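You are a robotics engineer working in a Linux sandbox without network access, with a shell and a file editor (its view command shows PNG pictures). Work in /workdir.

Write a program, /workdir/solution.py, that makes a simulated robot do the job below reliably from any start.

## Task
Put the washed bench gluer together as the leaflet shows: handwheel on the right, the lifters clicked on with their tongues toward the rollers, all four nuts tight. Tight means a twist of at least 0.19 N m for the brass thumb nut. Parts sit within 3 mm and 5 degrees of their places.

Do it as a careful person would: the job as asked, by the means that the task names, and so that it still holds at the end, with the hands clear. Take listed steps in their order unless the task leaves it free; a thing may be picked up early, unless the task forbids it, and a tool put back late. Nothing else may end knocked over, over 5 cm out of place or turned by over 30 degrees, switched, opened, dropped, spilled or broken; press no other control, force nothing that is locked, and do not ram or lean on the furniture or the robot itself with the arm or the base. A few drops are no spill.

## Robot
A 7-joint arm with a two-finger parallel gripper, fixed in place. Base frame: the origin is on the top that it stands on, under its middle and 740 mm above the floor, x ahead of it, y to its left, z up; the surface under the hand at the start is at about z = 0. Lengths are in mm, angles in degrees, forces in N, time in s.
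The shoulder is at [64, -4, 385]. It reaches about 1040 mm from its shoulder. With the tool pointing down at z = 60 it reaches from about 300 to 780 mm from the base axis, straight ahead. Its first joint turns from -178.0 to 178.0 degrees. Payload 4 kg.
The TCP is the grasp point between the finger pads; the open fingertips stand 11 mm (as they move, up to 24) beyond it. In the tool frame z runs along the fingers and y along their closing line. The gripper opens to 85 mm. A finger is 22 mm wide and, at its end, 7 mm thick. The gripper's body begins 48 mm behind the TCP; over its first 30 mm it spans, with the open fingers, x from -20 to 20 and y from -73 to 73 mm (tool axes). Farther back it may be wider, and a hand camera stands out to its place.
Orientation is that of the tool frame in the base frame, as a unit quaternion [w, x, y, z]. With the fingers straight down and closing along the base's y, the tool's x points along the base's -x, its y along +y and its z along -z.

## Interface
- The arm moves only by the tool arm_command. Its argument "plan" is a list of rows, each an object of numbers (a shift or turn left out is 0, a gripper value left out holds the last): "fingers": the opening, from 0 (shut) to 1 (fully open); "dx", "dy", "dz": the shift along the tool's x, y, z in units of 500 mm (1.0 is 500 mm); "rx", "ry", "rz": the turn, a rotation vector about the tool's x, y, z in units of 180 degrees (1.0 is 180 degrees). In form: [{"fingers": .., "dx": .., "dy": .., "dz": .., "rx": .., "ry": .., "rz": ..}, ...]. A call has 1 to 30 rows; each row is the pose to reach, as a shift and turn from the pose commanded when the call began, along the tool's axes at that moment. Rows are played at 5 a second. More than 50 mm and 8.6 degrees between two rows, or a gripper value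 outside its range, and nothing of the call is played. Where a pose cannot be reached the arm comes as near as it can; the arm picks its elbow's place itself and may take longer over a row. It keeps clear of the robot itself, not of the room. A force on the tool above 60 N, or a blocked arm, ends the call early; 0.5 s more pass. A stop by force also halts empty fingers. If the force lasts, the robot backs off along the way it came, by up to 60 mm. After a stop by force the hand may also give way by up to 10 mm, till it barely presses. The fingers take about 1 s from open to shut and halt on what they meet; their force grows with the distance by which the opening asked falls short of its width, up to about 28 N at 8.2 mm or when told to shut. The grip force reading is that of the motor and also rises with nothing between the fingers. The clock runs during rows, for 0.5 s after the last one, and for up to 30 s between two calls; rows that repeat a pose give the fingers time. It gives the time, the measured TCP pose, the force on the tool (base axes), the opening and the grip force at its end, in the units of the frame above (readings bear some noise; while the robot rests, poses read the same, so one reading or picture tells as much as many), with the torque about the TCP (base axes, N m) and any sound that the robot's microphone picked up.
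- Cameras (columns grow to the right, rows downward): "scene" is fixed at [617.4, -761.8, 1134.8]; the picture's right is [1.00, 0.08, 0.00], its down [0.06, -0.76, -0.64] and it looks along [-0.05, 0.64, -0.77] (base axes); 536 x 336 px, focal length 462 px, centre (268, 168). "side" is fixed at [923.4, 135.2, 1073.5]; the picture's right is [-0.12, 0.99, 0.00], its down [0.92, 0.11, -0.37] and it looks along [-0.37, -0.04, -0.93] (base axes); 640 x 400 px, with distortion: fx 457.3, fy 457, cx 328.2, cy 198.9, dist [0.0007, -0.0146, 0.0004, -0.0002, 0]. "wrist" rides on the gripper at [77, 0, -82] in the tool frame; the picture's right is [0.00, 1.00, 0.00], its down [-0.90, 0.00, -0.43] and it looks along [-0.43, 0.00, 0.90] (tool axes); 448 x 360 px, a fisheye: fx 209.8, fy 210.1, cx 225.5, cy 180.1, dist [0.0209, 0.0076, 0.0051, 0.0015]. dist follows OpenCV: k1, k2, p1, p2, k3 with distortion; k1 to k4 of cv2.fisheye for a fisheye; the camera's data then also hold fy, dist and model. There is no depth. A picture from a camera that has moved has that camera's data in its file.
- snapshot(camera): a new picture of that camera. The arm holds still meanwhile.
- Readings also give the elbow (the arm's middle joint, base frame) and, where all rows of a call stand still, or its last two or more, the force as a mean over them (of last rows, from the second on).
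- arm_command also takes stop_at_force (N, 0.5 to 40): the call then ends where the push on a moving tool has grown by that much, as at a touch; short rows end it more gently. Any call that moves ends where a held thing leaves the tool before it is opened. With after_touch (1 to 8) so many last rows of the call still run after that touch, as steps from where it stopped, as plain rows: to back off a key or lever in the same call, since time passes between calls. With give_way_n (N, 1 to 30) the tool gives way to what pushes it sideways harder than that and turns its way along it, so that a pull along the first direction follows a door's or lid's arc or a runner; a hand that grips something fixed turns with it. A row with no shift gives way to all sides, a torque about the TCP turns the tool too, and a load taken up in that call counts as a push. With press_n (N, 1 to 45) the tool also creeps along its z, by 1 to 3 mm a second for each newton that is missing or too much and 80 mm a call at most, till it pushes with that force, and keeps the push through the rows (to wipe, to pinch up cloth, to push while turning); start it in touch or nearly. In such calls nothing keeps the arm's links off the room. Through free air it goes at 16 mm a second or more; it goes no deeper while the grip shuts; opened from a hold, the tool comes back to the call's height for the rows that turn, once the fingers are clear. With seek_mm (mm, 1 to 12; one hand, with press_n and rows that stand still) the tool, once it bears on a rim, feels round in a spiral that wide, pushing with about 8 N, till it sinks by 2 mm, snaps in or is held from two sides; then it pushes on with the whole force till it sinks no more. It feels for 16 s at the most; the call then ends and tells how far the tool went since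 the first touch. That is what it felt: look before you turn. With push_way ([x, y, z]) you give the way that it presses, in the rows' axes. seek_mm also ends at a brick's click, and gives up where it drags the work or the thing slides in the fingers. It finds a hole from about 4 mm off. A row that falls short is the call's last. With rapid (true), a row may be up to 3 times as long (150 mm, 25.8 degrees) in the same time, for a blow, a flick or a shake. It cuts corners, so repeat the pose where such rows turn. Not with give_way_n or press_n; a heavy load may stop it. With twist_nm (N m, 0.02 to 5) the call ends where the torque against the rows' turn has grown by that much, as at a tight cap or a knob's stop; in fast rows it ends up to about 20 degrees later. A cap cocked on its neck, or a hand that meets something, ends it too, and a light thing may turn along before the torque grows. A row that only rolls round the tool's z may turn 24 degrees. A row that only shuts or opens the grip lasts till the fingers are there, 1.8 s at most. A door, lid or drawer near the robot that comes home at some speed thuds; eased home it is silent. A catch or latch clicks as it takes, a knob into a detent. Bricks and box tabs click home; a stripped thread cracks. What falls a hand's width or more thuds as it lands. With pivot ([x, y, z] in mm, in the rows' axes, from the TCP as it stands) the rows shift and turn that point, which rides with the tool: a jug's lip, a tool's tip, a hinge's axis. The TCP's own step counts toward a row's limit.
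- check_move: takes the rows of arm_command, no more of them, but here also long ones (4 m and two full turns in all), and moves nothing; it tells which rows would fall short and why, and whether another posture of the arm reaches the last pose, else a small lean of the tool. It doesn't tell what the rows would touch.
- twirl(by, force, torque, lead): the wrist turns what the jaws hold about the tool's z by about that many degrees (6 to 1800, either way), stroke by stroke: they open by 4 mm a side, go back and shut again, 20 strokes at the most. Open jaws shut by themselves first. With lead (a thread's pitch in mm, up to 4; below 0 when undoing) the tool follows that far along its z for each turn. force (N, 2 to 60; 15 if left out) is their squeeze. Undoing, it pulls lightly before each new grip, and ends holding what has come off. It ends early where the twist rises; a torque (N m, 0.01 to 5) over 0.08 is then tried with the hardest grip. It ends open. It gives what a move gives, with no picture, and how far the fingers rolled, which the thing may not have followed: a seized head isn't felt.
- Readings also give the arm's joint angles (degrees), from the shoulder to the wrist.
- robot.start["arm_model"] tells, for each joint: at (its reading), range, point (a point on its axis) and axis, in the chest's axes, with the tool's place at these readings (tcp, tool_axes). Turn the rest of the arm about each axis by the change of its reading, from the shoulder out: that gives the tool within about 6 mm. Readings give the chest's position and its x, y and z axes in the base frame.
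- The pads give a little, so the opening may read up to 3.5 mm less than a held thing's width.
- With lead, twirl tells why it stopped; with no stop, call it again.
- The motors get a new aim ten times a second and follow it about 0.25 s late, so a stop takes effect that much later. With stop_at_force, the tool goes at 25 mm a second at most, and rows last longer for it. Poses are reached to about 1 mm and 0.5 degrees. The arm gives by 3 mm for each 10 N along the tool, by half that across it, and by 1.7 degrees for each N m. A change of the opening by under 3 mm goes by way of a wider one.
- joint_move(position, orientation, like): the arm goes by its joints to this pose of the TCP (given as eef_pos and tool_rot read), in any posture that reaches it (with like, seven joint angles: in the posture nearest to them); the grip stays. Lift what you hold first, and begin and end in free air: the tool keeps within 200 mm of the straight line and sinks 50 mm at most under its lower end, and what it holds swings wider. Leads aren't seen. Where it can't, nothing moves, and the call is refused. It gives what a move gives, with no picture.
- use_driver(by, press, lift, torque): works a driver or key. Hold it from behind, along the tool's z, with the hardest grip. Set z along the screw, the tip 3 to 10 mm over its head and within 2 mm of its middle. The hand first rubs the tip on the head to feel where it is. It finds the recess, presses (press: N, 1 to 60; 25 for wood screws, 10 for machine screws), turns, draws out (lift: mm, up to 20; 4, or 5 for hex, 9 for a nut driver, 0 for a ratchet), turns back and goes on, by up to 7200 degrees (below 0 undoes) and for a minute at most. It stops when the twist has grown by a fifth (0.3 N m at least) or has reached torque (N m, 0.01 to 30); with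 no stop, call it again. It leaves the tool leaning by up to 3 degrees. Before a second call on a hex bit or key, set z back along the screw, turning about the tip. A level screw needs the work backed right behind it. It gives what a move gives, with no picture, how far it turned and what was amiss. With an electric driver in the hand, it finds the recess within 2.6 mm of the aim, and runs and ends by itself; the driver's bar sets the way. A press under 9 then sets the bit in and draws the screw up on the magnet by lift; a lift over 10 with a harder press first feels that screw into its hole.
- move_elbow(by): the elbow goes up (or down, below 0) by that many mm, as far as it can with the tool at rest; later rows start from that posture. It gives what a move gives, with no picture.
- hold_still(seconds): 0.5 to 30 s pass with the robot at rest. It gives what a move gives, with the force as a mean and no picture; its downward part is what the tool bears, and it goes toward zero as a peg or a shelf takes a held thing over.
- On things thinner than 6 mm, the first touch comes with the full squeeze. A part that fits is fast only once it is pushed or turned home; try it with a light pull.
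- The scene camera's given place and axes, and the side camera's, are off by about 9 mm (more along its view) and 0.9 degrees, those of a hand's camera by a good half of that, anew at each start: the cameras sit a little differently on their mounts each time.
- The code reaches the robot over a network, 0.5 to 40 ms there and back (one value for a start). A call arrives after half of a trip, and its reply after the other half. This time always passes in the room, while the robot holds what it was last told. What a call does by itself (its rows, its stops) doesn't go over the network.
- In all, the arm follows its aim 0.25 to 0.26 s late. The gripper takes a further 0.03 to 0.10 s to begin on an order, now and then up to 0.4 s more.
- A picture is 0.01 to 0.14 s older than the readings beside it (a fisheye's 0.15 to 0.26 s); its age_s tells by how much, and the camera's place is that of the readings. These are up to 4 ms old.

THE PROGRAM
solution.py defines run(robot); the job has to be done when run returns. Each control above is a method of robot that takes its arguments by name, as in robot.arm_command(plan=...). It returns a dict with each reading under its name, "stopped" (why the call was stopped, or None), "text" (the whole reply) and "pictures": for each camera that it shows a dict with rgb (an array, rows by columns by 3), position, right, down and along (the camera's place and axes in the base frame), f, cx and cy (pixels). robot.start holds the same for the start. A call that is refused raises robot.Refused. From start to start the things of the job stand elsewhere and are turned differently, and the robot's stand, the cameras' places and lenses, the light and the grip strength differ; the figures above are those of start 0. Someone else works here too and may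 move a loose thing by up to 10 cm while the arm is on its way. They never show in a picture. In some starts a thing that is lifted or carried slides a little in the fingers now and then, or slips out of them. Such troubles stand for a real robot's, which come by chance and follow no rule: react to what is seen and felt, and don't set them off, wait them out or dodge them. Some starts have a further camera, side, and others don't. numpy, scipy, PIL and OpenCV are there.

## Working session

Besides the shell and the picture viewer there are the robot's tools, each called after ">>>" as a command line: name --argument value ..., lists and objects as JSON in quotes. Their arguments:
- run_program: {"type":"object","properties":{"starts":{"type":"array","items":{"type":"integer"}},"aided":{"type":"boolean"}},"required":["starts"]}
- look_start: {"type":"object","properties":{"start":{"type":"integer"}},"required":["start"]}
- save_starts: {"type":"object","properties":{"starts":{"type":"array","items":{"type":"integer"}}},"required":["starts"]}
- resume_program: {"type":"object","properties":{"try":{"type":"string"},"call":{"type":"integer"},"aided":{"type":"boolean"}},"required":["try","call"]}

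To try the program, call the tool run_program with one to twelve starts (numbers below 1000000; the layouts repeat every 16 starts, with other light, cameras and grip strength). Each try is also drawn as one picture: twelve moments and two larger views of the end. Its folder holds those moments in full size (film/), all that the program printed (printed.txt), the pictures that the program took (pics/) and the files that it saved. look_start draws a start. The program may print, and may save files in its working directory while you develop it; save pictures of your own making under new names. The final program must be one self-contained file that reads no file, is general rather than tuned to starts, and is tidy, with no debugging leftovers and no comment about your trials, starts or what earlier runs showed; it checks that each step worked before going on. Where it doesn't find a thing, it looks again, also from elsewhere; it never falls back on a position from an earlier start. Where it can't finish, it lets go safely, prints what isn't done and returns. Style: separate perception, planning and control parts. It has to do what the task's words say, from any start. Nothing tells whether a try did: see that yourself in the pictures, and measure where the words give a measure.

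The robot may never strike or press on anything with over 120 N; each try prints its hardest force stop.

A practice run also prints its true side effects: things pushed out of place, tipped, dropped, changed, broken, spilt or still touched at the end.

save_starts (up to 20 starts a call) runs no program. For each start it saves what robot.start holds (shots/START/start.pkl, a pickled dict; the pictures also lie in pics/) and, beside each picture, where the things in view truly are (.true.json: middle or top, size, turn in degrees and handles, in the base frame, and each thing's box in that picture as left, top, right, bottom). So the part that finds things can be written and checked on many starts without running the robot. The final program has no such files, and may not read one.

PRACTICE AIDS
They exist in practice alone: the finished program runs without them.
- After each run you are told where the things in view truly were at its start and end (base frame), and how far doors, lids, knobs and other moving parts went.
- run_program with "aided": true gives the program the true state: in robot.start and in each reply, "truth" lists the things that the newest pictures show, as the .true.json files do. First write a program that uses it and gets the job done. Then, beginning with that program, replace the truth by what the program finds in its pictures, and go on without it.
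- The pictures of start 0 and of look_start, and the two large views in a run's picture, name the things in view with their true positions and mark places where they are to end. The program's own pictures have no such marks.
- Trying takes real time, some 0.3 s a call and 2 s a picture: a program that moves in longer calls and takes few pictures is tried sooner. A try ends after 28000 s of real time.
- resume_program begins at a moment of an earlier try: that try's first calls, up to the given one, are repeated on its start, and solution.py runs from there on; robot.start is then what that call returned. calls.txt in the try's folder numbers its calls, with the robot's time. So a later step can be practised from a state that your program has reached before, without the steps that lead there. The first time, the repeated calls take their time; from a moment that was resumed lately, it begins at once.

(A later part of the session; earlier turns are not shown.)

```bash
cd /workdir; cat src/d_percep.py src/e_find.py
```

```text
# ================================================================== perception

CAMERA_MOUNT = pose((77, 0, -82), turn_about(Y, -25.55) @ turn_about(Z, 90))


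def tones(rgb):
    """Each pixel's warmth, greenness and lightness, as logarithms: light and colour cast only shift them."""
    log = np.log(rgb + 6)
    return np.stack([log[..., 0] - log[..., 2], log[..., 1] - (log[..., 0] + log[..., 2]) / 2, log[..., 1]], -1)


def bench_tone(rgb):
    """The tones of the bench: the warmest of the common browns among these pixels."""
    found = tones(rgb.reshape(-1, 3))
    found = found[(np.abs(found[:, 1]) < 0.1) & (found[:, 2] > np.log(45))]
    counts, edges = np.histogram(found[:, 0], 70, (0.05, 0.75))
    counts = np.convolve(counts, np.hanning(11), "same")
    peaks = (counts >= np.roll(counts, 1)) & (counts >= np.roll(counts, -1)) & (counts >= 0.4 * counts.max())
    found = found[np.abs(found[:, 0] - edges[:-1][peaks][-1]) < 0.07]
    return np.r_[np.median(found[:, :2], 0), np.percentile(found[:, 2], 70)] if len(found) else np.array([0.3, 0, 4.9])


def paint_maps(rgb, bench):
    """How much each pixel looks like each paint, judged against the bench's tones."""
    warm, green, light = np.moveaxis(tones(cv2.GaussianBlur(rgb, (0, 0), 0.7)) - bench.astype(np.float32), -1, 0)
    blue = ramp(-warm, 0.5, 0.72) * ramp(green, 0.25, 0.15)
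    grey = ramp(-warm, 0.09, 0.18) * ramp(-warm, 0.8, 0.6) * ramp(np.abs(green), 0.18, 0.1)
    glint = ramp(rgb[..., :2].min(2), 225, 245)
    return {"blue": blue, "grey": grey, "steel": grey,
            "bench": ramp(np.abs(warm), 0.2, 0.1) * ramp(np.abs(green), 0.1, 0.05),
            "black": grey * (0.4 * ramp(light, 0.3, 0.0) + 0.6 * ramp(light, -0.3, -0.65)),
            "white": grey * ramp(light, -0.65, -0.3),
            "paper": grey * ramp(light, 0.05, 0.35),
            "brass": np.maximum(ramp(warm, 0.25, 0.45) * ramp(green, 0.02, 0.08), 0.6 * glint),
            "red": ramp(warm, 0.2, 0.4) * ramp(green, -0.08, -0.18),
            "wood": ramp(warm, 0.06, 0.16) * ramp(warm, 0.7, 0.5) * ramp(green, -0.08, -0.03)}


def sample(image, uv, how=cv2.INTER_LINEAR):
    uv = np.asarray(uv, np.float32)
    if uv.ndim == 2:
        return sample(image, uv[None], how)[0] if len(uv) else np.zeros((0,) + image.shape[2:])
    return cv2.remap(image, uv[..., 0], uv[..., 1], how)


class View:
    """A picture and its camera.  A picture from the hand also knows the tool's pose and opening."""

    def __init__(self, picture, opening=None, bench=None):
        self.rgb, self.bench = picture["rgb"].astype(np.float32), bench
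        u, _, vt = np.linalg.svd(np.array([picture[k] for k in ("right", "down", "along")]).T)
        self.given = pose(picture["position"], u @ vt)
        self.focus = np.array([picture["f"], picture.get("fy", picture["f"])])
        self.centre = np.array([picture["cx"], picture["cy"]])
        self.fisheye = picture.get("model") == "fisheye"
        self.dist = np.array(picture.get("dist", np.zeros(5)), float)
        self.opening = opening
        self.correct(np.eye(4), np.zeros(3), 7)

    def correct(self, mount, offset, margin=3):
        """Applies the mount's error (camera frame) and the readings' offset (base frame)."""
        self.pose = shifted(self.given, offset) @ mount
        self.eye = self.pose[:3, 3]
        self.tool = shifted(self.given, offset) @ inverse(CAMERA_MOUNT)
        self.clear = np.zeros(self.rgb.shape[:2], np.float32)
        self.clear[4:-4, 4:-4] = 1
        if self.fisheye:
            v, u = np.indices(self.clear.shape)
            self.clear[np.hypot(u - self.centre[0], v - self.centre[1]) > 1.07 * self.focus[0]] = 0
        if self.opening is not None:
            self.clear *= 1 - self.silhouette(hand_shape(self.opening).solids[:-2], self.tool, margin)

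    def paints(self):
        maps = paint_maps(self.rgb, bench_tone(self.rgb) if self.bench is None else self.bench)
        return {paint: (255 * m).astype(np.uint8) for paint, m in maps.items()}

    def paint_at(self, paint, uv):
        return sample(self.paints[paint], uv) / 255

    def slopes(self):
        """The products xx, xy and yy of the colours' relative slopes."""
        soft = cv2.GaussianBlur(self.rgb, (0, 0), 0.8)
        gx, gy = (cv2.Sobel(soft, -1, *d) / 8 / (soft.mean(2, keepdims=True) + 40) for d in ((1, 0), (0, 1)))
        return np.dstack([(gx * gx).mean(2), (gx * gy).mean(2), (gy * gy).mean(2)])

    def project(self, P, camera=None):
        camera = self.pose if camera is None else camera
        Q = (P - camera[:3, 3]) @ camera[:3, :3]
        k = self.dist
        if self.fisheye:
            r = np.hypot(Q[..., 0], Q[..., 1]) + 1e-9
            a = np.minimum(np.arctan2(r, Q[..., 2]), 1.45)
            scale = a * np.polyval([k[3], k[2], k[1], k[0], 1], a * a) / r
        else:
            depth = np.maximum(Q[..., 2], 1.0)
            scale = np.polyval([k[4], k[1], k[0], 1], np.minimum((Q[..., :2] ** 2).sum(-1) / depth ** 2, 1.0)) / depth
        return Q[..., :2] * scale[..., None] * self.focus + self.centre

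    def silhouette(self, solids, T, margin):
        mask = np.zeros(self.rgb.shape[:2], np.uint8)
        for solid in solids:
            uv = np.clip(self.project(apply(T, solid.wire)), -3000, 3000)
            cv2.fillConvexPoly(mask, cv2.convexHull(uv.round().astype(np.int32)), 1)
        return cv2.dilate(mask, np.ones((2 * margin + 1,) * 2, np.uint8))

    def sees(self, P, blockers=()):
        """Which points are in the picture and hidden neither by the hand nor by the given things."""
        seen = sample(self.clear, self.project(P)) > 0.99
        for thing in blockers:
            back = inverse(thing.T)
            eye, Q = apply(back, self.eye), apply(back, P)
            ray = unit(Q - eye)
            near = seen & (np.linalg.norm(eye - (ray @ eye)[:, None] * ray, axis=1) < thing.shape.radius + 1)
            if near.any():
                seen[near] = ~thing.shape.hides(eye, Q[near], -0.1)
        return seen


def visible_edges(shape, T, view, blockers):
    """The shape's edge points that the view shows, their directions, and a weight that is low where edges crowd."""
    eye = apply(inverse(T), view.eye)
    P, along = shape.edges(eye)
    keep = ~shape.hides(eye, P)
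    keep[keep] = view.sees(apply(T, P[keep]), blockers)
    P, along = P[keep], along[keep]
    uv = view.project(apply(T, P))
    step = view.project(apply(T, P + 0.1 * along)) - uv
    t = unit(step)
    weight = np.minimum(np.linalg.norm(step, axis=1) * 10 * shape.step / 2.5, 1.0)
    i, j = cKDTree(uv).query_pairs(3.5, output_type="ndarray").T
    across = np.abs((uv[i] - uv[j])[:, 0] * t[i, 1] - (uv[i] - uv[j])[:, 1] * t[i, 0])
    close = (across > 0.5) & (across < 2.2) & (np.abs((t[i] * t[j]).sum(1)) > 0.95)
    weight[np.union1d(i[close], j[close])] *= 0.2
    return P, along, weight


def measure_edges(view, W, along, reach):
    """Looks across each edge point for a step in colour: the picture's normal, the offset and the contrast."""
    uv = view.project(W)
    t = unit(view.project(W + 0.1 * along) - uv)
    n = np.c_[-t[:, 1], t[:, 0]]
    s = np.arange(-reach - 1.25, reach + 1.26, 0.25)
    lines = uv[:, None] + s[:, None] * n[:, None]
    profile = sum(sample(view.rgb, lines + k * t[:, None], cv2.INTER_CUBIC) for k in (-1, 0, 1)) / 3
    step, s = np.linalg.norm(profile[:, 6:] - profile[:, :-6], axis=2), s[3:-3]
    peak = (step[:, 1:-1] >= step[:, 2:]) & (step[:, 1:-1] > step[:, :-2])
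    merit = np.where(peak, np.sqrt(step[:, 1:-1]) * np.exp(-(s[1:-1] / reach) ** 2), 0)
    rows, i = np.arange(len(W)), merit.argmax(1) + 1
    a, b, c = step[rows, i - 1], step[rows, i], step[rows, i + 1]
    offset = s[i] + np.clip(0.125 * (a - c) / np.minimum(a - 2 * b + c, -1e-6), -0.2, 0.2)
    contrast = np.where(merit.max(1) > 0, b / (np.linalg.norm(profile[rows, i + 3], axis=1) + 60), 0)
    return n, offset, contrast


def slide_to_fit(shape, T, view, moves, blockers=()):
    """Of the poses that these moves (base frame) make of T, the one whose edges answer best to the picture."""
    P, along, weight = (a[::2] for a in visible_edges(shape, T, view, blockers))
    if len(P) < 5:
        return T
    poses = np.array(moves) @ T
    W = P @ poses[:, :3, :3].transpose(0, 2, 1) + poses[:, None, :3, 3]
    uv = view.project(W)
    tx, ty = np.moveaxis(unit(view.project(W + 0.1 * along @ poses[:, :3, :3].transpose(0, 2, 1)) - uv), -1, 0)
    xx, xy, yy = np.moveaxis(sample(view.slopes, uv), -1, 0)
    across = np.maximum(xx * ty * ty - 2 * xy * tx * ty + yy * tx * tx, 0)
    answer = ramp(np.sqrt(across) - np.sqrt(np.maximum(xx + yy - across, 0)), 0.005, 0.05) * sample(view.clear, uv)
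    return poses[(answer @ weight).argmax()]


def level_shifts(span, step):
    steps = np.arange(-span, span + step / 2, step)
    return [pose((x, y, 0)) for x in steps for y in steps]


def fit_pose(shape, T, views, slack, blockers=(), reaches=(4, 3, 2, 1.5), axes=np.eye(3), pivot=None):
    """Moves the shape till its edges lie on those in the pictures.

    slack: how far it may be off along (mm) and about (degrees) the given axes.
    """
    pivot = (shape.low + shape.high) / 2 if pivot is None else pivot
    prior, moved = 1 / np.maximum(np.r_[slack[:3], np.radians(slack[3:])], 1e-6) ** 2, np.zeros(6)
    for round_, reach in enumerate(reaches):
        if round_ % 2 == 0:
            edges = [visible_edges(shape, T, view, blockers) for view in views]
        centre, rows = apply(T, pivot), []
        for view, (P, along, weight) in zip(views, edges):
            if len(P) < 5:
                continue
            W = apply(T, P)
            n, offset, contrast = measure_edges(view, W, along @ T[:3, :3].T, reach)
            g = ((view.project(W + 0.01 * np.eye(3)[:, None]) - view.project(W)) * n).sum(2).T * 100
            rows.append(np.c_[g @ axes, np.cross(W - centre, g) @ axes, offset, weight * ramp(contrast, 0.03, 0.14)])
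        if not rows:
            break
        rows = np.vstack(rows)
        J, offset, weight, x = rows[:, :6], rows[:, 6], rows[:, 7], np.zeros(6)
        for i in range(5):
            w = weight / (1 + ((offset - J @ x) / (reach * (0.25 if i else 1.0))) ** 2)
            x = np.linalg.solve(J.T @ (J * w[:, None]) + np.diag(prior), J.T @ (w * offset) - prior * moved)
        moved += x
        T = pose(centre + axes @ x[:3], turn(axes @ x[3:])) @ pose(-centre) @ T
    return T


def evidence(shape, T, views, blockers=()):
    """The share of the shape's visible edges that the pictures show, the share of its skin in the right paint,
    and the share of it that the best view shows at all."""
    found = total = painted = skin = shown = 0.0
    for view in views:
        P, along, weight = visible_edges(shape, T, view, blockers)
        if len(P) < 5:
            continue
        play = np.clip(0.8 * view.focus[0] / np.linalg.norm(view.eye - apply(T, P.mean(0))), 1.0, 1.6)
        _, offset, contrast = measure_edges(view, apply(T, P), along @ T[:3, :3].T, 2.0 * play)
        found += (weight * ramp(contrast, 0.04, 0.1) * ramp(np.abs(offset) / play, 1.3, 0.6)).sum()
        total += weight.sum()
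        eye = apply(inverse(T), view.eye)
        facing = (unit(eye - shape.skin) * shape.skin_normals).sum(1)
        front = np.flatnonzero(facing > 0.15)
        front = front[~shape.hides(eye, shape.skin[front])]
        seen = front[view.sees(apply(T, shape.skin[front]), blockers)]
        shown = max(shown, facing[seen].sum() / (facing[front].sum() + 1e-9))
        area = facing / ((shape.skin - eye) ** 2).sum(1)
        for paint in set(shape.paint[seen]):
            i = seen[shape.paint[seen] == paint]
            painted += area[i] @ view.paint_at(paint, view.project(apply(T, shape.skin[i])))
            skin += area[i].sum()
    return found / (total + 3.0), painted / (skin + 1e-12), shown


def bench_around(thing, views, blockers):
    """The share of bare bench in a band around a thing's footprint, as far as the pictures show that band."""
    corners = apply(thing.T, thing.shape.corners)[:, :2]
    x, y = np.meshgrid(*[np.arange(a - 10, b + 10, 3.0) for a, b in zip(corners.min(0), corners.max(0))])
    outside = (np.c_[x.ravel(), y.ravel(), np.ones(x.size)] @ ConvexHull(corners).equations.T).max(1)
    band = np.c_[x.ravel(), y.ravel(), np.zeros(x.size)][(outside > 4) & (outside < 10)]
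    bare = seen = 0.1 * len(band)
    for view in views:
        shown = band[view.sees(band, [thing] + [t for t in blockers if t.kind is not LEAFLET])]
        bare, seen = bare + view.paint_at("bench", view.project(shown)).sum(), seen + len(shown)
    return bare / seen


class Chart:
    """A patch of the bench seen from straight above: the views' paints, laid on level planes and averaged."""

    def __init__(self, views, origin, half, cell, blockers=()):
        self.views, self.origin, self.cell, self.layers = views, origin, cell, {}
        self.grid = np.stack(np.meshgrid(*[np.arange(-h, h + cell / 2, cell) for h in half]), -1)
        self.clear = [(v.clear * np.prod([1 - v.silhouette(b.shape.solids, b.T, 0) for b in blockers], 0))
                      .astype(np.float32) for v in views]

    def layer(self, paint, z):
        if (paint, z) not in self.layers:
            P = apply(self.origin, np.dstack([self.grid, np.full(self.grid.shape[:2], z)]))
            total, weight = 0.0, 1e-3
            for view, clear in zip(self.views, self.clear):
                uv, off = view.project(P), view.eye - P
                span = np.linalg.norm(off, axis=-1)
                w = sample(clear, uv) * (view.focus[0] / span) ** 2 * (off[..., 2] / span) ** 2
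                total, weight = total + w * view.paint_at(paint, uv), weight + w
            self.layers[paint, z] = (total / weight).astype(np.float32)
        return self.layers[paint, z]

    def answers(self, paint, P, weights, yaws):
        """How a stencil (points with weights) answers to a paint, for each yaw and each cell."""
        r = int(np.linalg.norm(P[:, :2], axis=1).max() / self.cell) + 1
        answers = np.zeros((len(yaws), *self.grid.shape[:2]), np.float32)
        for (answer, yaw), z in itertools.product(zip(answers, yaws), np.unique(P[:, 2])):
            kernel, on = np.zeros((2 * r + 1,) * 2, np.float32), P[:, 2] == z
            i, j = ((P[on] @ turn_about(Z, yaw).T)[:, 1::-1] / self.cell).round().astype(int).T + r
            np.add.at(kernel, (i, j), weights[on])
            answer += cv2.filter2D(self.layer(paint, z), -1, kernel, borderType=cv2.BORDER_CONSTANT)
        return answers

    def peaks(self, answers, yaws, count, apart, least, merit=1.0):
        """The level poses at which the answers peak, ranked by answer times merit."""
        best, ranked = answers.max(0), (answers * merit).max(0)
        size = 2 * int(apart / self.cell) + 1
        highest = cv2.dilate(best, cv2.getStructuringElement(cv2.MORPH_ELLIPSE, (size, size)))
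        cells = sorted(zip(*np.nonzero((best == highest) & (best > least))), key=lambda cell: -ranked[cell])
        return [self.origin @ flat_pose(*self.grid[i, j], 0, yaws[answers[:, i, j].argmax()]) for i, j in cells[:count]]


def outline_stencil(kind, lie, cell, rim):
    """Points with positive weight over the thing's footprint and with negative weight just around it."""
    painted = Shape([s for s in kind.shape.solids if s.paint == kind.paint], step=8.0)
    corners = apply(lie, painted.corners)
    low, high = corners.min(0), corners.max(0)
    step = 0.7 * cell
    x, y = np.meshgrid(*[np.arange(low[i] - rim - step / 2, high[i] + rim + step, step) for i in (0, 1)])
    P = np.c_[x.ravel(), y.ravel(), np.full(x.size, round(0.4 * low[2] + 0.6 * min(high[2], 40)))]
    back = inverse(lie)
    inside = painted.hides(apply(back, 1e5 * Z), apply(back, P - 100 * Z), 0.0)
    gap = cv2.distanceTransform((~inside).reshape(x.shape).astype(np.uint8), cv2.DIST_L2, 3).ravel() * step
    around = (gap > cell) & (gap <= rim + cell)
    weights = inside / inside.sum() - 0.8 * around / around.sum()
    return P[weights != 0], weights[weights != 0]


def leaflet_stencil():
    def sheet(xs, zs):
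        return np.array([(x, -96 + z * 151 / 265, z) for x in xs for z in zs])
    heights = (25.0, 90.0, 170.0, 240.0)
    on = sheet(np.linspace(-200, 200, 21), heights)
    off = np.vstack([sheet((-250, -235, 235, 250), heights), sheet(np.linspace(-200, 200, 9), (290.0,)),
                     [(x, -115, 0) for x in np.linspace(-200, 200, 9)]])
    return np.vstack([on, off]), np.r_[np.full(len(on), 1 / len(on)), np.full(len(off), -0.8 / len(off))]


def guess_frames(views, centre, half):
    """The two likeliest rough poses of the frame; each may be turned by half a turn."""
    chart, yaws = Chart(views, flat_pose(*centre[:2]), (half, half), 6.0), np.arange(0, 180, 4.0)
    return chart.peaks(chart.answers("grey", *outline_stencil(FRAME, np.eye(4), 6.0, 40.0), yaws), yaws, 2, 120, 0.25)


def sight_frame(view, T):
    """The frame near T as one view shows it, while the camera's mounting is not yet known well."""
    tries = []
    for rise in (0, -8, 8):
        U = slide_to_fit(FRAME.shape, shifted(T, rise * Z), view, level_shifts(22, 2.0))
        U = fit_pose(FRAME.shape, U, [view], (10, 10, 10, 2, 2, 4), reaches=(5, 4, 3, 2, 1.5, 1.5))
        tries.append(Thing(FRAME, U, evidence(FRAME.shape, U, [view])[0], view))
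        if tries[-1].score > 0.72:
            break
    return max(tries, key=lambda t: t.score)


def find_frame(view, centre):
    """The frame anywhere around centre, or None."""
    tries = [sight_frame(view, guess @ flat_pose(0, -8, 0, yaw) @ pose(8 * Y))
             for guess in guess_frames([view], centre, 330) for yaw in (0, 180)]
    return max((t for t in tries if t.score > 0.55), key=lambda t: t.score, default=None)


def solve_mount(sightings, offset):
    """The hand camera's mounting error and the frame's level pose that explain all sightings of the frame."""
    P = FRAME.shape.points[::len(FRAME.shape.points) // 40]
    marks = []
    for sighting in sightings:
        view, W = sighting.view, apply(sighting.T, P)
        seen = view.sees(W)
        marks.append((view, P[seen], view.project(W[seen])))

    def unpack(x):
        return pose(x[:3], turn(np.radians(x[3:6]))), flat_pose(*x[6:])

    def misfit(x):
        mount, T = unpack(x)
        off = [(v.project(apply(T, Q), shifted(v.given, offset) @ mount) - uv).ravel() for v, Q, uv in marks]
        return np.concatenate(off + [x[:3] / 15, x[3:6] / 1.5, x[8:9] / 0.15])

    T = sightings[0].T
    return unpack(least_squares(misfit, np.r_[np.zeros(6), T[:2, 3], 0, yaw_of(T)], loss="soft_l1", f_scale=0.5).x)


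def find_leaflet(views, frame):
    """The leaflet's stand behind the frame, or None."""
    chart, yaws = Chart(views, frame.T @ pose(300 * Y), (560, 340), 10.0), np.arange(-44, 45, 4.0)
    tries = []
    for T in chart.peaks(chart.answers("paper", *leaflet_stencil(), yaws), yaws, 3, 50, 0.1):
        T = fit_pose(LEAFLET.shape, T, views, (20, 20, 0, 0, 0, 6), [frame], reaches=(8, 6, 4, 3, 2, 2))
        tries.append(Thing(LEAFLET, T, evidence(LEAFLET.shape, T, views, [frame])[0]))
    return max(tries, key=lambda t: t.score, default=None)


def bench_tone_around(view, frame):
    P = apply(frame.T, [(x, y, 0) for x in range(-250, 251, 6) for y in range(-160, 131, 6)])
    return bench_tone(sample(view.rgb, view.project(P[view.sees(P, [frame])])))


def best_views(views, point, blockers, count):
    """The views that show a point largest, from directions that differ."""
    merit = {v: v.focus[0] / np.linalg.norm(v.eye - point) * unit(v.eye - point)[2]
             for v in views if v.sees(point[None], blockers)[0]}
    chosen = []
    while merit and len(chosen) < count:
        chosen.append(max(merit, key=merit.get))
        seen_from = unit(chosen[-1].eye - point)
        merit = {v: m * (0.6 + 0.4 * ramp(degrees_apart(unit(v.eye - point), seen_from), 0, 30))
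                 for v, m in merit.items() if v is not chosen[-1]}
    return chosen


def judge(kind, T, views, blockers, expected=False):
    """How well the pictures bear out a thing at T, from 0 to 1.

    Sheen can wash out a paint, so clear edges will do, the more so where the thing is expected.
    """
    edges, paint, shown = evidence(kind.shape, T, views, blockers)
    return edges * max(ramp(paint, 0.05, 0.55), ramp(edges + 0.17 * expected, 0.62, 0.86)) * ramp(shown, 0.1, 0.35)


def fit_thing(kind, starts, views, blockers, expected=False):
    """The thing that fits the views best near one of these poses; it keeps its height and lean if that will do."""
    def fits(poses, slack):
        poses = [fit_pose(kind.shape, T, views, slack, blockers, (4, 3, 2.5, 2, 1.5, 1.5), pivot=kind.middle)
                 for T in poses]
        return sorted((Thing(kind, T, judge(kind, T, views, blockers, expected)) for T in poses), key=lambda t: -t.score)

    def slid(T):
        middle = apply(T, kind.middle)
        moves = [shift @ pose(middle, turn_about(Z, yaw)) @ pose(-middle)
                 for shift in level_shifts(12, 2.0) for yaw in ((0,) if kind.spin is Z else (-6, 0, 6))]
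        return slide_to_fit(kind.shape, T, views[0], moves, blockers)

    level, free = (6, 6, 0.3, 0.2, 0.2, 8), (6, 6, 6, 6, 6, 8)
    tries = fits(starts, level)
    if 0.2 < tries[0].score < 0.78:
        tries = sorted(tries + fits([slid(t.T) for t in tries[:2]], level), key=lambda t: -t.score)
    if 0.15 < tries[0].score < 0.78:
        freed = fits([t.T for t in tries[:3]], free)[0]
        lowest = apply(freed.T, kind.shape.corners)[:, 2].min()
        borne = lowest < 4 or any(gap(kind.shape, freed.T, t, 4.0) < 3 for t in blockers)
        if freed.score > tries[0].score + 0.08 and lowest > -2.5 and borne:
            return freed
    return tries[0]


@functools.lru_cache(maxsize=None)
def stencil_for(kind, lie, cell):
    return outline_stencil(kind, kind.lies[lie], cell, 7.0)


def candidates(kind, chart, blockers, lie, wanted):
    """Things of a kind that the chart and its views may show in one way of lying, till enough are found."""
    length = np.ptp(kind.shape.corners[:, :2], axis=0).max()
    turns = (0,) if lie == 0 and kind.turns_alike else (0, 180)
    steps = 1 if kind.spin is Z and lie == 0 else int(np.clip(length / 5, 12, 30))
    yaws = np.arange(steps * len(turns)) * 180 / steps
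    P, weights = stencil_for(kind, lie, chart.cell)
    bench = chart.answers("bench", P, np.minimum(weights, 0) / np.minimum(weights, 0).sum(), yaws)
    found = []
    for place in chart.peaks(chart.answers(kind.paint, P, weights, yaws), yaws, 20, 0.35 * length, 0.13, ramp(bench, -0.1, 0.65)):
        starts = [Thing(kind, place @ flat_pose(0, 0, z - kind.heights[0], yaw) @ kind.lies[lie])
                  for yaw in turns for z in (kind.heights if lie == 0 else kind.heights[:1])]
        views = best_views(chart.views, apply(place, kind.shape.high[2] * Z), blockers, 3)
        if views and not all(overlaps(t, blockers + [t for t in found if t.score > 0.7]) for t in starts):
            found.append(fit_thing(kind, [t.T for t in starts], views, blockers))
            found[-1].score *= ramp(bench_around(found[-1], views, blockers), 0.25, 0.6)
        if len(found) > wanted + 4 or sum(t.score > 0.7 for t in found) >= wanted:
            break
    return found


def fit_held(kind, in_hand, pads, view, blockers):
    """A held thing as a view shows it, given its last pose in the tool frame and the pads' middle there.

    The pads leave it few ways to move, so a freer fit is taken only where it explains the picture clearly better.
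    """
    def fit(start, slack, price):
        U = fit_pose(kind.shape, start, [view], slack, blockers, (5, 4, 3, 2, 1.5, 1.5), axes, pivot)
        found = Thing(kind, U, judge(kind, U, [view], blockers, True) - price)
        log("   fit", found.score + price, apply(inverse(view.tool) @ U, pivot) - pads, np.degrees(rotvec_of(axes.T @ U[:3, :3] @ T[:3, :3].T @ axes))[1])
        return found

    T, axes, pivot = view.tool @ in_hand, view.tool[:3, :3], apply(inverse(in_hand), pads)
    fits = [Thing(kind, T, judge(kind, T, [view], blockers, True) - 0.03),
            fit(T, (2, 0, 0, 0, 0, 0), 0.0), fit(T, (4, 0, 4, 0, 6, 0), 0.08)]
    if max(t.score for t in fits) < 0.55:
        at = view.tool @ pose(pads)
        slides = [at @ pose((x, 0, z), turn_about(Y, tilt)) @ inverse(at)
                  for x in np.arange(-12, 12.1, 1.5) for z in range(-3, 13, 3) for tilt in range(-28, 29, 4)]
        fits.append(fit(slide_to_fit(kind.shape, T, view, slides, blockers), (4, 0, 4, 0, 6, 0), 0.12))
    return max(fits, key=lambda t: t.score)


def fit_seated(kind, goal, views, blockers, rises=(0,)):
    """A part in its guides as the views show it: it may stand too high or be tipped, but hardly sit off to a side."""
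    poses = [fit_pose(kind.shape, shifted(goal, rise * Z), views, (0.4, 0.4, 4, 2, 2, 0.4), blockers, (4, 3, 2, 1.5, 1.5))
             for rise in rises]
    return max((Thing(kind, T, judge(kind, T, views, blockers, True)) for T in poses), key=lambda t: t.score)


def highest_rise(thing, goal):
    """How far the thing's highest-standing end is above where it would be at the goal."""
    ends = np.array([(x, y, 0) for x in (thing.shape.low[0], thing.shape.high[0]) for y in (thing.shape.low[1], thing.shape.high[1])])
    ends = ends * (1, thing.kind.spin is not X, 1)
    return (apply(thing.T, ends) - apply(goal, ends))[:, 2].max()
```

```bash
cd /workdir; cat src/f_scene.py src/g_plan.py src/h_grasp.py
```

```text
class Scene:
    """What is known of the bench: fixed things, fitted parts, loose things, and doubtful sightings."""

    CERTAIN, SURE, DOUBTFUL = 0.7, 0.55, 0.3
    SEARCH_ORDER = (TABLE, GLUE_ROLLER, FEED_ROLLER, TROUGH, ROLLER_REST, TABLE_REST, BLOCK, LIFTER, NUT, STRAP)

    def __init__(self):
        self.frame, self.bare = None, []
        self.fixed = [Thing(STAND, np.eye(4)), Thing(POST, flat_pose(-70, 175))]
        self.fitted, self.loose, self.hints = [], [], []

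    def things(self, *without):
        return [t for t in self.fixed + self.fitted + self.loose if t not in without]

    def missing(self, kind, trust=SURE):
        return kind.count - sum(t.kind is kind and t.trust >= trust for t in self.loose + self.fitted)

    def review(self, view):
        """Refits the loose things that a view shows from close by, and forgets those that are gone."""
        for thing in [t for t in self.loose if np.linalg.norm(view.eye - t.middle) < 290]:
            others, kind = self.things(thing), thing.kind
            if evidence(kind.shape, thing.T, [view], others)[2] > 0.45:
                about = pose(thing.middle, turn_about(Z, 180)) @ pose(-thing.middle)
                found = fit_thing(kind, [thing.T] + [about @ thing.T] * (not kind.turns_alike), [view], others, True)
                if found.score > min(0.5, 0.8 * thing.score):
                    thing.T, thing.score, thing.view = found.T, found.score, view
                elif found.score < self.DOUBTFUL:
                    self.loose.remove(thing)

    def discover(self, views, origin, half, fallen=False):
        """Looks in a patch of the bench for the things that are missing or not certain."""
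        chart = Chart(views, origin, half, 2.5, self.fixed + self.fitted)
        for kind in self.SEARCH_ORDER:
            missing = self.missing(kind, self.CERTAIN)
            if missing > 0:
                found = [thing for lie in range(len(kind.lies) if fallen else 1)
                         for thing in candidates(kind, chart, self.things(), lie, missing)]
                for thing in sorted(found, key=lambda t: -t.score):
                    if thing.score > self.DOUBTFUL and not overlaps(thing, self.things()):
                        (self.loose if thing.score > self.SURE else self.hints).append(thing)

    def map_bare_bench(self, views):
        """Notes spots of bare bench, each with the distance to the nearest thing or edge."""
        chart = Chart(views, self.frame.T, (600, 300), 5.0, self.fixed)
        bare = cv2.medianBlur((chart.layer("bench", 0) > 0.5).astype(np.uint8), 3)
        room = cv2.distanceTransform(np.pad(bare, 1), cv2.DIST_L2, 5)[1:-1, 1:-1] * chart.cell
        spots = np.dstack([chart.grid, np.zeros(room.shape)])[::3, ::3].reshape(-1, 3)
        self.bare = [(p, r) for p, r in zip(apply(chart.origin, spots), room[::3, ::3].ravel()) if r > 25]


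# ==================================================================== planning

class Trouble(Exception):
    """A step did not go as it should."""


class Reach:
    """What the arm reaches with its elbow up.

    A tool pose has six coordinates here, in which straight lines keep the joints in range: the wrist's bearing
    and radius about the first joint, the TCP's height, the tool's lean (two) and its roll.
    """

    DOWN = np.diag([1.0, -1.0, -1.0])
    NEAREST, FARTHEST, MOST_ROLL, MOST_BEND = 258.0, 722.0, np.radians(163), 108.0
    LINK_RADII = np.r_[np.full(5, 80.0), np.linspace(80, 58, 8)]

    def __init__(self, start):
        model = start["arm_model"]
        points = np.array(model["point"] + [model["tcp"]]) + start["chest position"]
        self.shoulder = np.r_[points[0, :2], points[1, 2]]
        self.upper, self.fore, self.hand = np.linalg.norm(np.diff(points[1::2], axis=0), axis=1)
        self.points, self.axes, self.angles = points, np.array(model["axis"]), np.radians(model["at"])

    def wrist(self, T):
        return T[:3, 3] - self.hand * T[:3, 2]

    def coordinates(self, T):
        off = self.wrist(T) - self.shoulder
        bearing = np.arctan2(off[1], off[0])
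        R = turn(-bearing * Z) @ T[:3, :3]
        lean = unit([R[1, 2], -R[0, 2], 0]) * np.arccos(np.clip(-R[2, 2], -1, 1))
        x = turn(-lean) @ R[:, 0]
        return np.array([bearing, np.hypot(off[0], off[1]), T[2, 3], lean[0], lean[1], np.arctan2(x[1], x[0])])

    def pose_at(self, coordinates):
        """The pose with these coordinates, drawn in or pushed out to where the wrist can be."""
        bearing, radius, height, lean_x, lean_y, roll = coordinates
        R = turn(bearing * Z) @ turn((lean_x, lean_y, 0)) @ turn(roll * Z) @ self.DOWN
        rise = height - self.hand * R[2, 2] - self.shoulder[2]
        radius = np.clip(radius, *np.sqrt(np.maximum(np.square([self.NEAREST - 4, self.FARTHEST + 3]) - rise ** 2, 0)))
        return pose(self.shoulder + (radius * np.cos(bearing), radius * np.sin(bearing), rise) + self.hand * R[:, 2], R)

    def elbow(self, T):
        off = self.wrist(T) - self.shoulder
        span = np.linalg.norm(off)
        along = (self.upper ** 2 - self.fore ** 2 + span ** 2) / (2 * span)
        up = unit(Z - off * off[2] / span ** 2)
        return self.shoulder + along * off / span + np.sqrt(max(self.upper ** 2 - along ** 2, 0)) * up

    def strain(self, T):
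        """A cost that grows toward the arm's limits, and is infinite beyond them."""
        span = np.linalg.norm(self.wrist(T) - self.shoulder)
        if not self.NEAREST <= span <= self.FARTHEST:
            return np.inf
        bearing, _, _, sideways, _, roll = self.coordinates(T)
        bend = degrees_apart(unit(self.wrist(T) - self.elbow(T)), T[:3, 2])
        spare = np.degrees(self.MOST_ROLL - abs(roll) - 0.6 * abs(sideways))
        if spare < 0 or bend > self.MOST_BEND or abs(bearing) > 2.6:
            return np.inf
        return 3 * ramp(spare, 35, 0) + 2 * ramp(span, self.FARTHEST - 25, self.FARTHEST) + 2 * ramp(span, 290, 258)

    def joints(self, T):
        """Roughly the joint angles at T."""
        bearing, *_, roll = np.degrees(self.coordinates(T))
        upper, fore = unit(self.elbow(T) - self.shoulder), unit(self.wrist(T) - self.elbow(T))
        slopes = [np.degrees(np.arctan2(d @ turn_about(Z, bearing)[:, 0], d[2])) for d in (upper, fore, T[:3, 2])]
        bends = (np.diff(slopes) + 180) % 360 - 180
        return [float(a) for a in (bearing, slopes[0], 0, bends[0], 0, bends[1], roll)]

    def links(self, T, elbow=None):
        """Points along the upper arm and the forearm."""
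        elbow = self.elbow(T) if elbow is None else elbow
        return np.vstack([np.linspace(self.shoulder, elbow, 8)[3:], np.linspace(elbow, self.wrist(T), 8)])

    def chain(self, angles):
        """A point on each joint's axis followed by the TCP, and the axes, at these joint angles."""
        points, axes = self.points.copy(), self.axes.copy()
        for i, angle in enumerate(angles - self.angles):
            R = turn(axes[i] * angle)
            points[i:], axes[i:] = points[i] + (points[i:] - points[i]) @ R.T, axes[i:] @ R.T
        return points, axes

    def drifting_elbows(self, joints, path):
        """Where the elbow will be along a path: the arm takes the least joint motion, so a roll swings it aside."""
        angles = np.radians(joints)
        points, axes = self.chain(angles)
        for A, B in zip(path, path[1:]):
            jacobian = np.c_[np.cross(axes, points[-1] - points[:-1]), axes].T
            angles = angles + np.linalg.pinv(jacobian) @ np.r_[B[:3, 3] - A[:3, 3], rotvec_of(B[:3, :3] @ A[:3, :3].T)]
            points, axes = self.chain(angles)
            yield points[3]


class Space:
    """The free room among some things on the bench, for the hand and what it carries."""

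    WALL_BEHIND_FRAME = 460.0

    def __init__(self, reach, things, level):
        self.reach, self.things, self.level = reach, things, level
        self.tall = [t for t in things if t.kind in (LEAFLET, POST)]
        self.frames = [inverse(t.T) for t in things if t.kind is FRAME]

    def wall_gaps(self, P):
        return self.WALL_BEHIND_FRAME - apply(self.frames[0], P)[:, 1] if self.frames else np.full(len(P), 1e3)

    def room(self, shape, T, horizon):
        corners = apply(T, shape.corners)
        least = min(horizon, corners[:, 2].min() - self.level, self.wall_gaps(corners).min())
        return min([least] + [gap(shape, T, thing, horizon) for thing in self.things])

    def link_gaps(self, T, elbow=None):
        """The gaps between the arm's links and each of the wall and the tall things."""
        links = self.reach.links(T, elbow)
        gaps = [self.wall_gaps(links)] + [t.shape.clearance(apply(inverse(t.T), links)) for t in self.tall]
        return (np.array(gaps) - self.reach.LINK_RADII).min(1)

    def arm_room(self, T, opening, horizon, load=None):
        """The least gap around the hand, the arm, and a load given as (shape, pose in the tool frame)."""
        least = min(self.room(hand_shape(opening), T, horizon), self.link_gaps(T).min())
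        return least if load is None else min(least, self.room(load[0], T @ load[1], horizon))

    def stretch(self, joints, path):
        """How many steps of a path can be gone before the drifting elbow must be brought back over the arm."""
        for i, (T, elbow) in enumerate(zip(path[1:], self.reach.drifting_elbows(joints, path))):
            if (np.linalg.norm(elbow - self.reach.elbow(T)) > 170
                    or (self.link_gaps(T, elbow) < np.minimum(45.0, self.link_gaps(T) - 12)).any()):
                return i
        return len(path) - 1

    def leg(self, a, b):
        steps = np.abs(b - a) / (25 / max(a[1], b[1]), 25, 25, 0.08, 0.08, 0.12)
        return [self.reach.pose_at(s) for s in np.linspace(a, b, int(np.linalg.norm(steps)) + 2)[1:]]

    def route(self, A, B, opening, load=None, last_joint=0.0):
        """Poses that lead from A to B: up, across at the lowest free height, and down.  None if there is no way."""
        a, b = self.reach.coordinates(A), self.reach.coordinates(B)
        a[5] += 2 * np.pi * round((np.radians(last_joint) - a[5]) / (2 * np.pi))
        rooms = [self.arm_room(T, opening, 30.0, load) - 2.0 for T in (A, B)]
        if distance(A, B) < 25 and angle_between(A, B) < 10 and abs(a[5] - b[5]) < 1:
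            return [B]
        for margin in (22.0, 10.0, 3.0):
            for height in np.arange(min(a[2], b[2]), max(a[2], b[2], 420) + 30, 30):
                over_a, over_b = (np.r_[s[:2], max(s[2], height), s[3:]] for s in (a, b))
                legs = (self.leg(a, over_a), self.leg(over_a, over_b), self.leg(over_b, b))
                needs = (min(margin, rooms[0]), margin, min(margin, rooms[1]))
                if all(self.arm_room(T, opening, margin, load) >= needs[i] for i in (1, 0, 2) for T in legs[i]):
                    return sum(legs, [])[:-1] + [B]
        return None

    def viewpoints(self, target, span, now, wish=None):
        """Tool poses from which the hand camera looks at target, the handiest first.

        wish: the tool's lean toward the robot and its roll; without one, upright and rolled as it is now.
        """
        off, firm = target - self.reach.shoulder, 3 if wish else 1
        wish = wish or (0, np.degrees(self.reach.coordinates(now)[5]))
        options = []
        for lean, roll, far in itertools.product((0, -12, 12, -25, 25, -40), range(-150, 151, 25), (1.0, 1.25, 1.6)):
            R = (turn(np.arctan2(off[1], off[0]) * Z) @ turn_about(Y, lean) @ turn_about(Z, roll)
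                 @ self.reach.DOWN @ CAMERA_MOUNT[:3, :3])
            T = pose(target - far * span * R[:, 2], R) @ inverse(CAMERA_MOUNT)
            cost = (self.reach.strain(T) + firm * (0.15 * abs(lean - wish[0]) + abs(np.radians(roll - wish[1])))
                    + 25 * (far - 1) + 0.25 * max(degrees_apart(R[:, 2], -Z) - 30, 0))
            if np.isfinite(cost):
                options.append((cost, T))
        for _, T in sorted(options, key=lambda option: option[0]):
            eye = apply(T, CAMERA_MOUNT[:3, 3])
            hidden = any(t.shape.hides(apply(inverse(t.T), eye), apply(inverse(t.T), [target]))[0] for t in self.tall)
            if not hidden and self.arm_room(T, 85, 30.0) >= 27.0:
                yield T


def spun(kind, T, angles):
    """T turned about the thing's own axis of symmetry, counted from where its y axis is level."""
    if kind.spin is None:
        return [T]
    up = T[2, :3]
    level = np.degrees(np.arctan2(-up[1], up[2]) if kind.spin is X else np.arctan2(up[1], up[0]))
    return [T @ pose(R=turn_about(kind.spin, level + a)) for a in angles]


class Hold:
    """A way to take a thing: the tool's pose in the thing's frame, and the thing's pose in the shut hand."""

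    HOVER = 70.0

    def __init__(self, thing, grip, grasp, in_hand, cost):
        self.thing, self.grip, self.grasp, self.in_hand, self.cost = thing, grip, grasp, in_hand, cost
        self.opening = None

    @property
    def tool(self):
        return self.thing.T @ self.grasp

    def backed(self, by):
        return self.tool @ pose(-by * Z)

    @property
    def pads(self):
        return (fingertip(self.grip.width) - 6) * Z

    def shut_at(self, tool):
        """Allows for the tool having shut a little off its aim; across the pads the fingers put that right."""
        off = inverse(tool @ pose(self.pads)) @ self.tool @ pose(self.pads)
        slip = pose(off[:3, 3] * (1, 0, 1), turn(rotvec_of(off[:3, :3]) * Y))
        self.in_hand = pose(self.pads) @ slip @ pose(-self.pads) @ self.in_hand

    @property
    def load(self):
        return self.thing.shape, self.in_hand


def holds_of(thing, reach, askews=(0,)):
    """The holds that the arm reaches, the best first: square to the thing, over its middle, and deep.

    askews: angles by which the pads may lean against the faces; the thing then tips into line as they shut.
    """
    found = []
    for T, grip, side in itertools.product(spun(thing.kind, thing.T, range(-90, 90, 15)), thing.kind.grips, (1, -1)):
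        closing = side * grip.axis
        down = max((s * a for a in np.eye(3) for s in (1, -1) if a @ closing == 0), key=lambda a: -T[2, :3] @ a)
        if -T[2, :3] @ down < (0.6 if thing.kind.spin is X else 0.85) or (thing.kind.spin is X and down[0]):
            continue
        along, half = np.cross(closing, down), np.abs(down) @ grip.half
        deepest = min(2 * half - 2.5, 24.0)
        depths = np.linspace(deepest, grip.least, int(np.clip((deepest - grip.least) / 1.5, 0, 7)) + 1)
        for tilt, askew in itertools.product(range(-50, 51, 10), (0,) if thing.kind.spin is X else askews):
            R = turn_about(closing, tilt) @ np.c_[along, closing, down]
            sin, cos = np.sin(np.radians(tilt)), np.cos(np.radians(tilt))
            tips = grip.centre + np.sign(tilt) * 8 * ramp(abs(tilt), 5, 35) * cos * along - (half + 11 * abs(sin)) * down
            back, lopsided = pose(-fingertip(grip.width) * Z), turn_about(along, askew) @ R
            tool = T @ pose(tips + deepest * down, lopsided) @ back
            lean = degrees_apart(tool[:3, 2], -Z)
            cost = max(reach.strain(tool), reach.strain(tool @ pose(-Hold.HOVER * Z)), reach.strain(shifted(tool, 45 * Z)))
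            cost += grip.cost + 0.1 * lean + 0.05 * abs(tilt) + 0.7 * abs(askew)
            if lean > 56 or not np.isfinite(cost):
                continue
            for shift, depth in itertools.product(grip.shifts, depths):
                if depth - grip.width / 2 * np.sin(np.radians(abs(askew))) >= grip.least - 2:
                    at = tips + shift * along + depth * down
                    found.append(Hold(thing, grip, inverse(thing.T) @ T @ pose(at, lopsided) @ back, inverse(pose(at, R) @ back),
                                      cost + 0.12 * abs(shift) + 4 * (1 - depth / deepest)))
    return sorted(found, key=lambda hold: hold.cost)


class Planner:
    """Chooses how to take a thing so that it can be put on its seat, or put down where that becomes possible."""

    RELEASE_PLAY = 5.0

    def __init__(self, reach, scene):
        self.reach, self.scene = reach, scene

    def space(self, *without):
        return Space(self.reach, self.scene.things(*without), 0.0)

    def can_take(self, hold, space, margin):
        """Whether the hand gets in, shuts and lifts without touching anything else.  Sets the hold's opening."""
        width, tool = hold.grip.width, hold.tool
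        if any(space.arm_room(shifted(tool, rise * Z), width, 4.0) < margin for rise in (0, 20, 45)):
            return False
        for opening in np.minimum(width + np.array([16.0, 12.0, 8.0]), Arm.FULL_OPENING):
            if (gap(hand_shape(opening), tool, hold.thing, 4.0) > 1.5
                    and all(space.arm_room(hold.backed(by), opening, 4.0) >= margin for by in (0, 15, 35, hold.HOVER))):
                hold.opening = opening
                return True
        return False

    def placing(self, hold, goals, lean, rise, space):
        """The best of the goal poses at which the hand can put the thing down from above and let go, with its cost."""
        options = []
        for goal in goals:
            tool = goal @ inverse(hold.in_hand)
            tilt = degrees_apart(tool[:3, 2], -Z)
            if tilt < lean + 2:
                options.append((0.1 * tilt + max(self.reach.strain(tool), self.reach.strain(shifted(tool, rise * Z))),
                                len(options), goal, tool))
        for cost, _, goal, tool in sorted(o for o in options if np.isfinite(o[0]))[:8]:
            least = 3.5
            for up, play in itertools.product((0, 12, 30, rise), (0, self.RELEASE_PLAY)):
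                if least >= 1.2:
                    least = min(least, space.arm_room(shifted(tool, up * Z), hold.grip.width + play, 3.5) + 0.15 * play)
            if least >= 1.2:
                return cost + ramp(least, 3.5, 1.2), goal
        return np.inf, None

    def seat_goals(self, seat):
        goal = self.scene.frame.T @ seat.place
        return [T for twin in seat.kind.twins for T in spun(seat.kind, goal @ twin, range(-180, 180, 15))]

    def to_seat(self, thing, seat, *gone):
        """A hold and the goal pose that take a thing straight to its seat, or None."""
        space, goals, holds = self.space(thing, *gone), self.seat_goals(seat), holds_of(thing, self.reach)
        placings = {}
        for margin in (3.0, 1.2):
            best, least = None, np.inf
            for hold in itertools.takewhile(lambda h: h.cost < least - 0.3, holds):
                key = (hold.in_hand.round(1) + 0.0).tobytes()
                if key not in placings:
                    placings[key] = self.placing(hold, goals, seat.lean, seat.entry + 30, space)
                cost, goal = placings[key]
                if hold.cost + cost < least and self.can_take(hold, space, margin):
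                    best, least = (hold, goal), hold.cost + cost
            if best:
                return best
        return None

    def bare_spots(self, thing, count):
        """Bare spots of the bench within easy reach, with room around them for the thing and the fingers."""
        need, space, costs = np.linalg.norm(thing.shape.high - thing.shape.low) / 2, self.space(), []
        for spot, room in self.scene.bare:
            if room > 0.6 * need + 15:
                room = min([room] + [t.shape.clearance(apply(inverse(t.T), [spot + 6 * Z]))[0] for t in space.things])
                radius = np.linalg.norm((spot - self.reach.shoulder)[:2])
                cost = (10 * ramp(room - need, 45, 0) + 15 * ramp(space.link_gaps(pose(spot, Reach.DOWN)).min(), 70, 0)
                        + abs(radius - 470) / 40 + np.linalg.norm(spot - thing.middle) / 200)
                costs.append((cost, len(costs), spot))
        spots = []
        for _, _, spot in sorted(costs):
            if len(spots) < count and all(np.linalg.norm(spot - other) > 60 for other in spots):
                spots.append(spot)
        return spots

    def resting_goals(self, thing, lie, spot):
        """Poses in which a thing lies free at a spot of the bench."""
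        kind, others = thing.kind, self.scene.things(thing)
        poses = [flat_pose(*spot[:2], 0, yaw) @ kind.lying(lie) for yaw in range(0, 360, 30)]
        return [U for T in poses if all(gap(kind.shape, T, t, 20.0) > 15 for t in others)
                for twin in kind.twins for U in spun(kind, T @ twin, range(-180, 180, 45 if kind.spin is Z else 15))]

    def to_bench(self, thing, seat=None, holds=None):
        """A hold and a goal pose that put a thing down on bare bench, as near upright as can be, or None.

        With a seat, it prefers a place from which the thing can go straight there.
        """
        space, spots = self.space(thing), self.bare_spots(thing, 6)
        if holds is None:
            holds = holds_of(thing, self.reach, (0, -8, 8, -15, 15))
            holds = list(itertools.islice((h for h in holds if self.can_take(h, space, 1.5)), 60))

        def choices(lie):
            for spot in spots:
                goals = self.resting_goals(thing, lie, spot)
                placings = ((hold, self.placing(hold, goals, 55, 45, space)[1]) for hold in holds)
                yield from itertools.islice((p for p in placings if p[1] is not None), 1)

        for lie in sorted(thing.kind.lies, key=lambda T: -round(T[2, 2], 2)):
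            first = None
            for hold, goal in choices(lie):
                if seat is None or lie is not thing.kind.lies[0] or self.to_seat(Thing(thing.kind, goal), seat, thing):
                    return hold, goal
                first = first or (hold, goal)
            if first:
                return first
        return None

    def way_out(self, hold):
        """Shifts that lift a thing clear: straight up, or first out from under what overhangs it."""
        thing, space = hold.thing, self.space(hold.thing)
        near = [(t, min(gap(thing.shape, thing.T, t, 4.0), 3.0)) for t in space.things if gap(thing.shape, thing.T, t, 90.0) < 90]

        def spare(way):
            corners = [np.zeros(3), *way, way[-1] + 45 * Z]
            steps = np.vstack([np.linspace(a, b, int(np.linalg.norm(b - a) / 6) + 2)[1:] for a, b in zip(corners, corners[1:])])
            least = 0.0
            for d in steps:
                gained = 0.3 * max(np.abs(d).sum() - 6, 0)
                least = min([least, space.arm_room(shifted(hold.tool, d), hold.grip.width, 2.0) - 1.0]
                            + [gap(thing.shape, shifted(thing.T, d), t, 4.0) - min(at_rest + gained, 3.0) for t, at_rest in near])
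                if least < -6:
                    break
            return least

        aside = [far * turn_about(Z, bearing)[:, 0] for far in (12, 25, 50) for bearing in range(0, 360, 30)]
        best, most = None, -np.inf
        for way in [[45 * Z]] + [[4 * Z, 4 * Z + d, 45 * Z + d] for d in aside]:
            left = spare(way)
            if left > most + 0.5:
                best, most = way, left
            if most > -1.0:
                break
        return best

    def in_the_way(self, thing):
        """A loose part that lies on top of the thing, or None."""
        for other in self.scene.loose:
            if other is not thing and other.kind in PARTS and other.middle[2] > thing.middle[2]:
                if min(gap(thing.shape, shifted(thing.T, rise * Z), other, 1.0) for rise in (4, 8, 14, 22)) < -1.5:
                    return other
        return None
```

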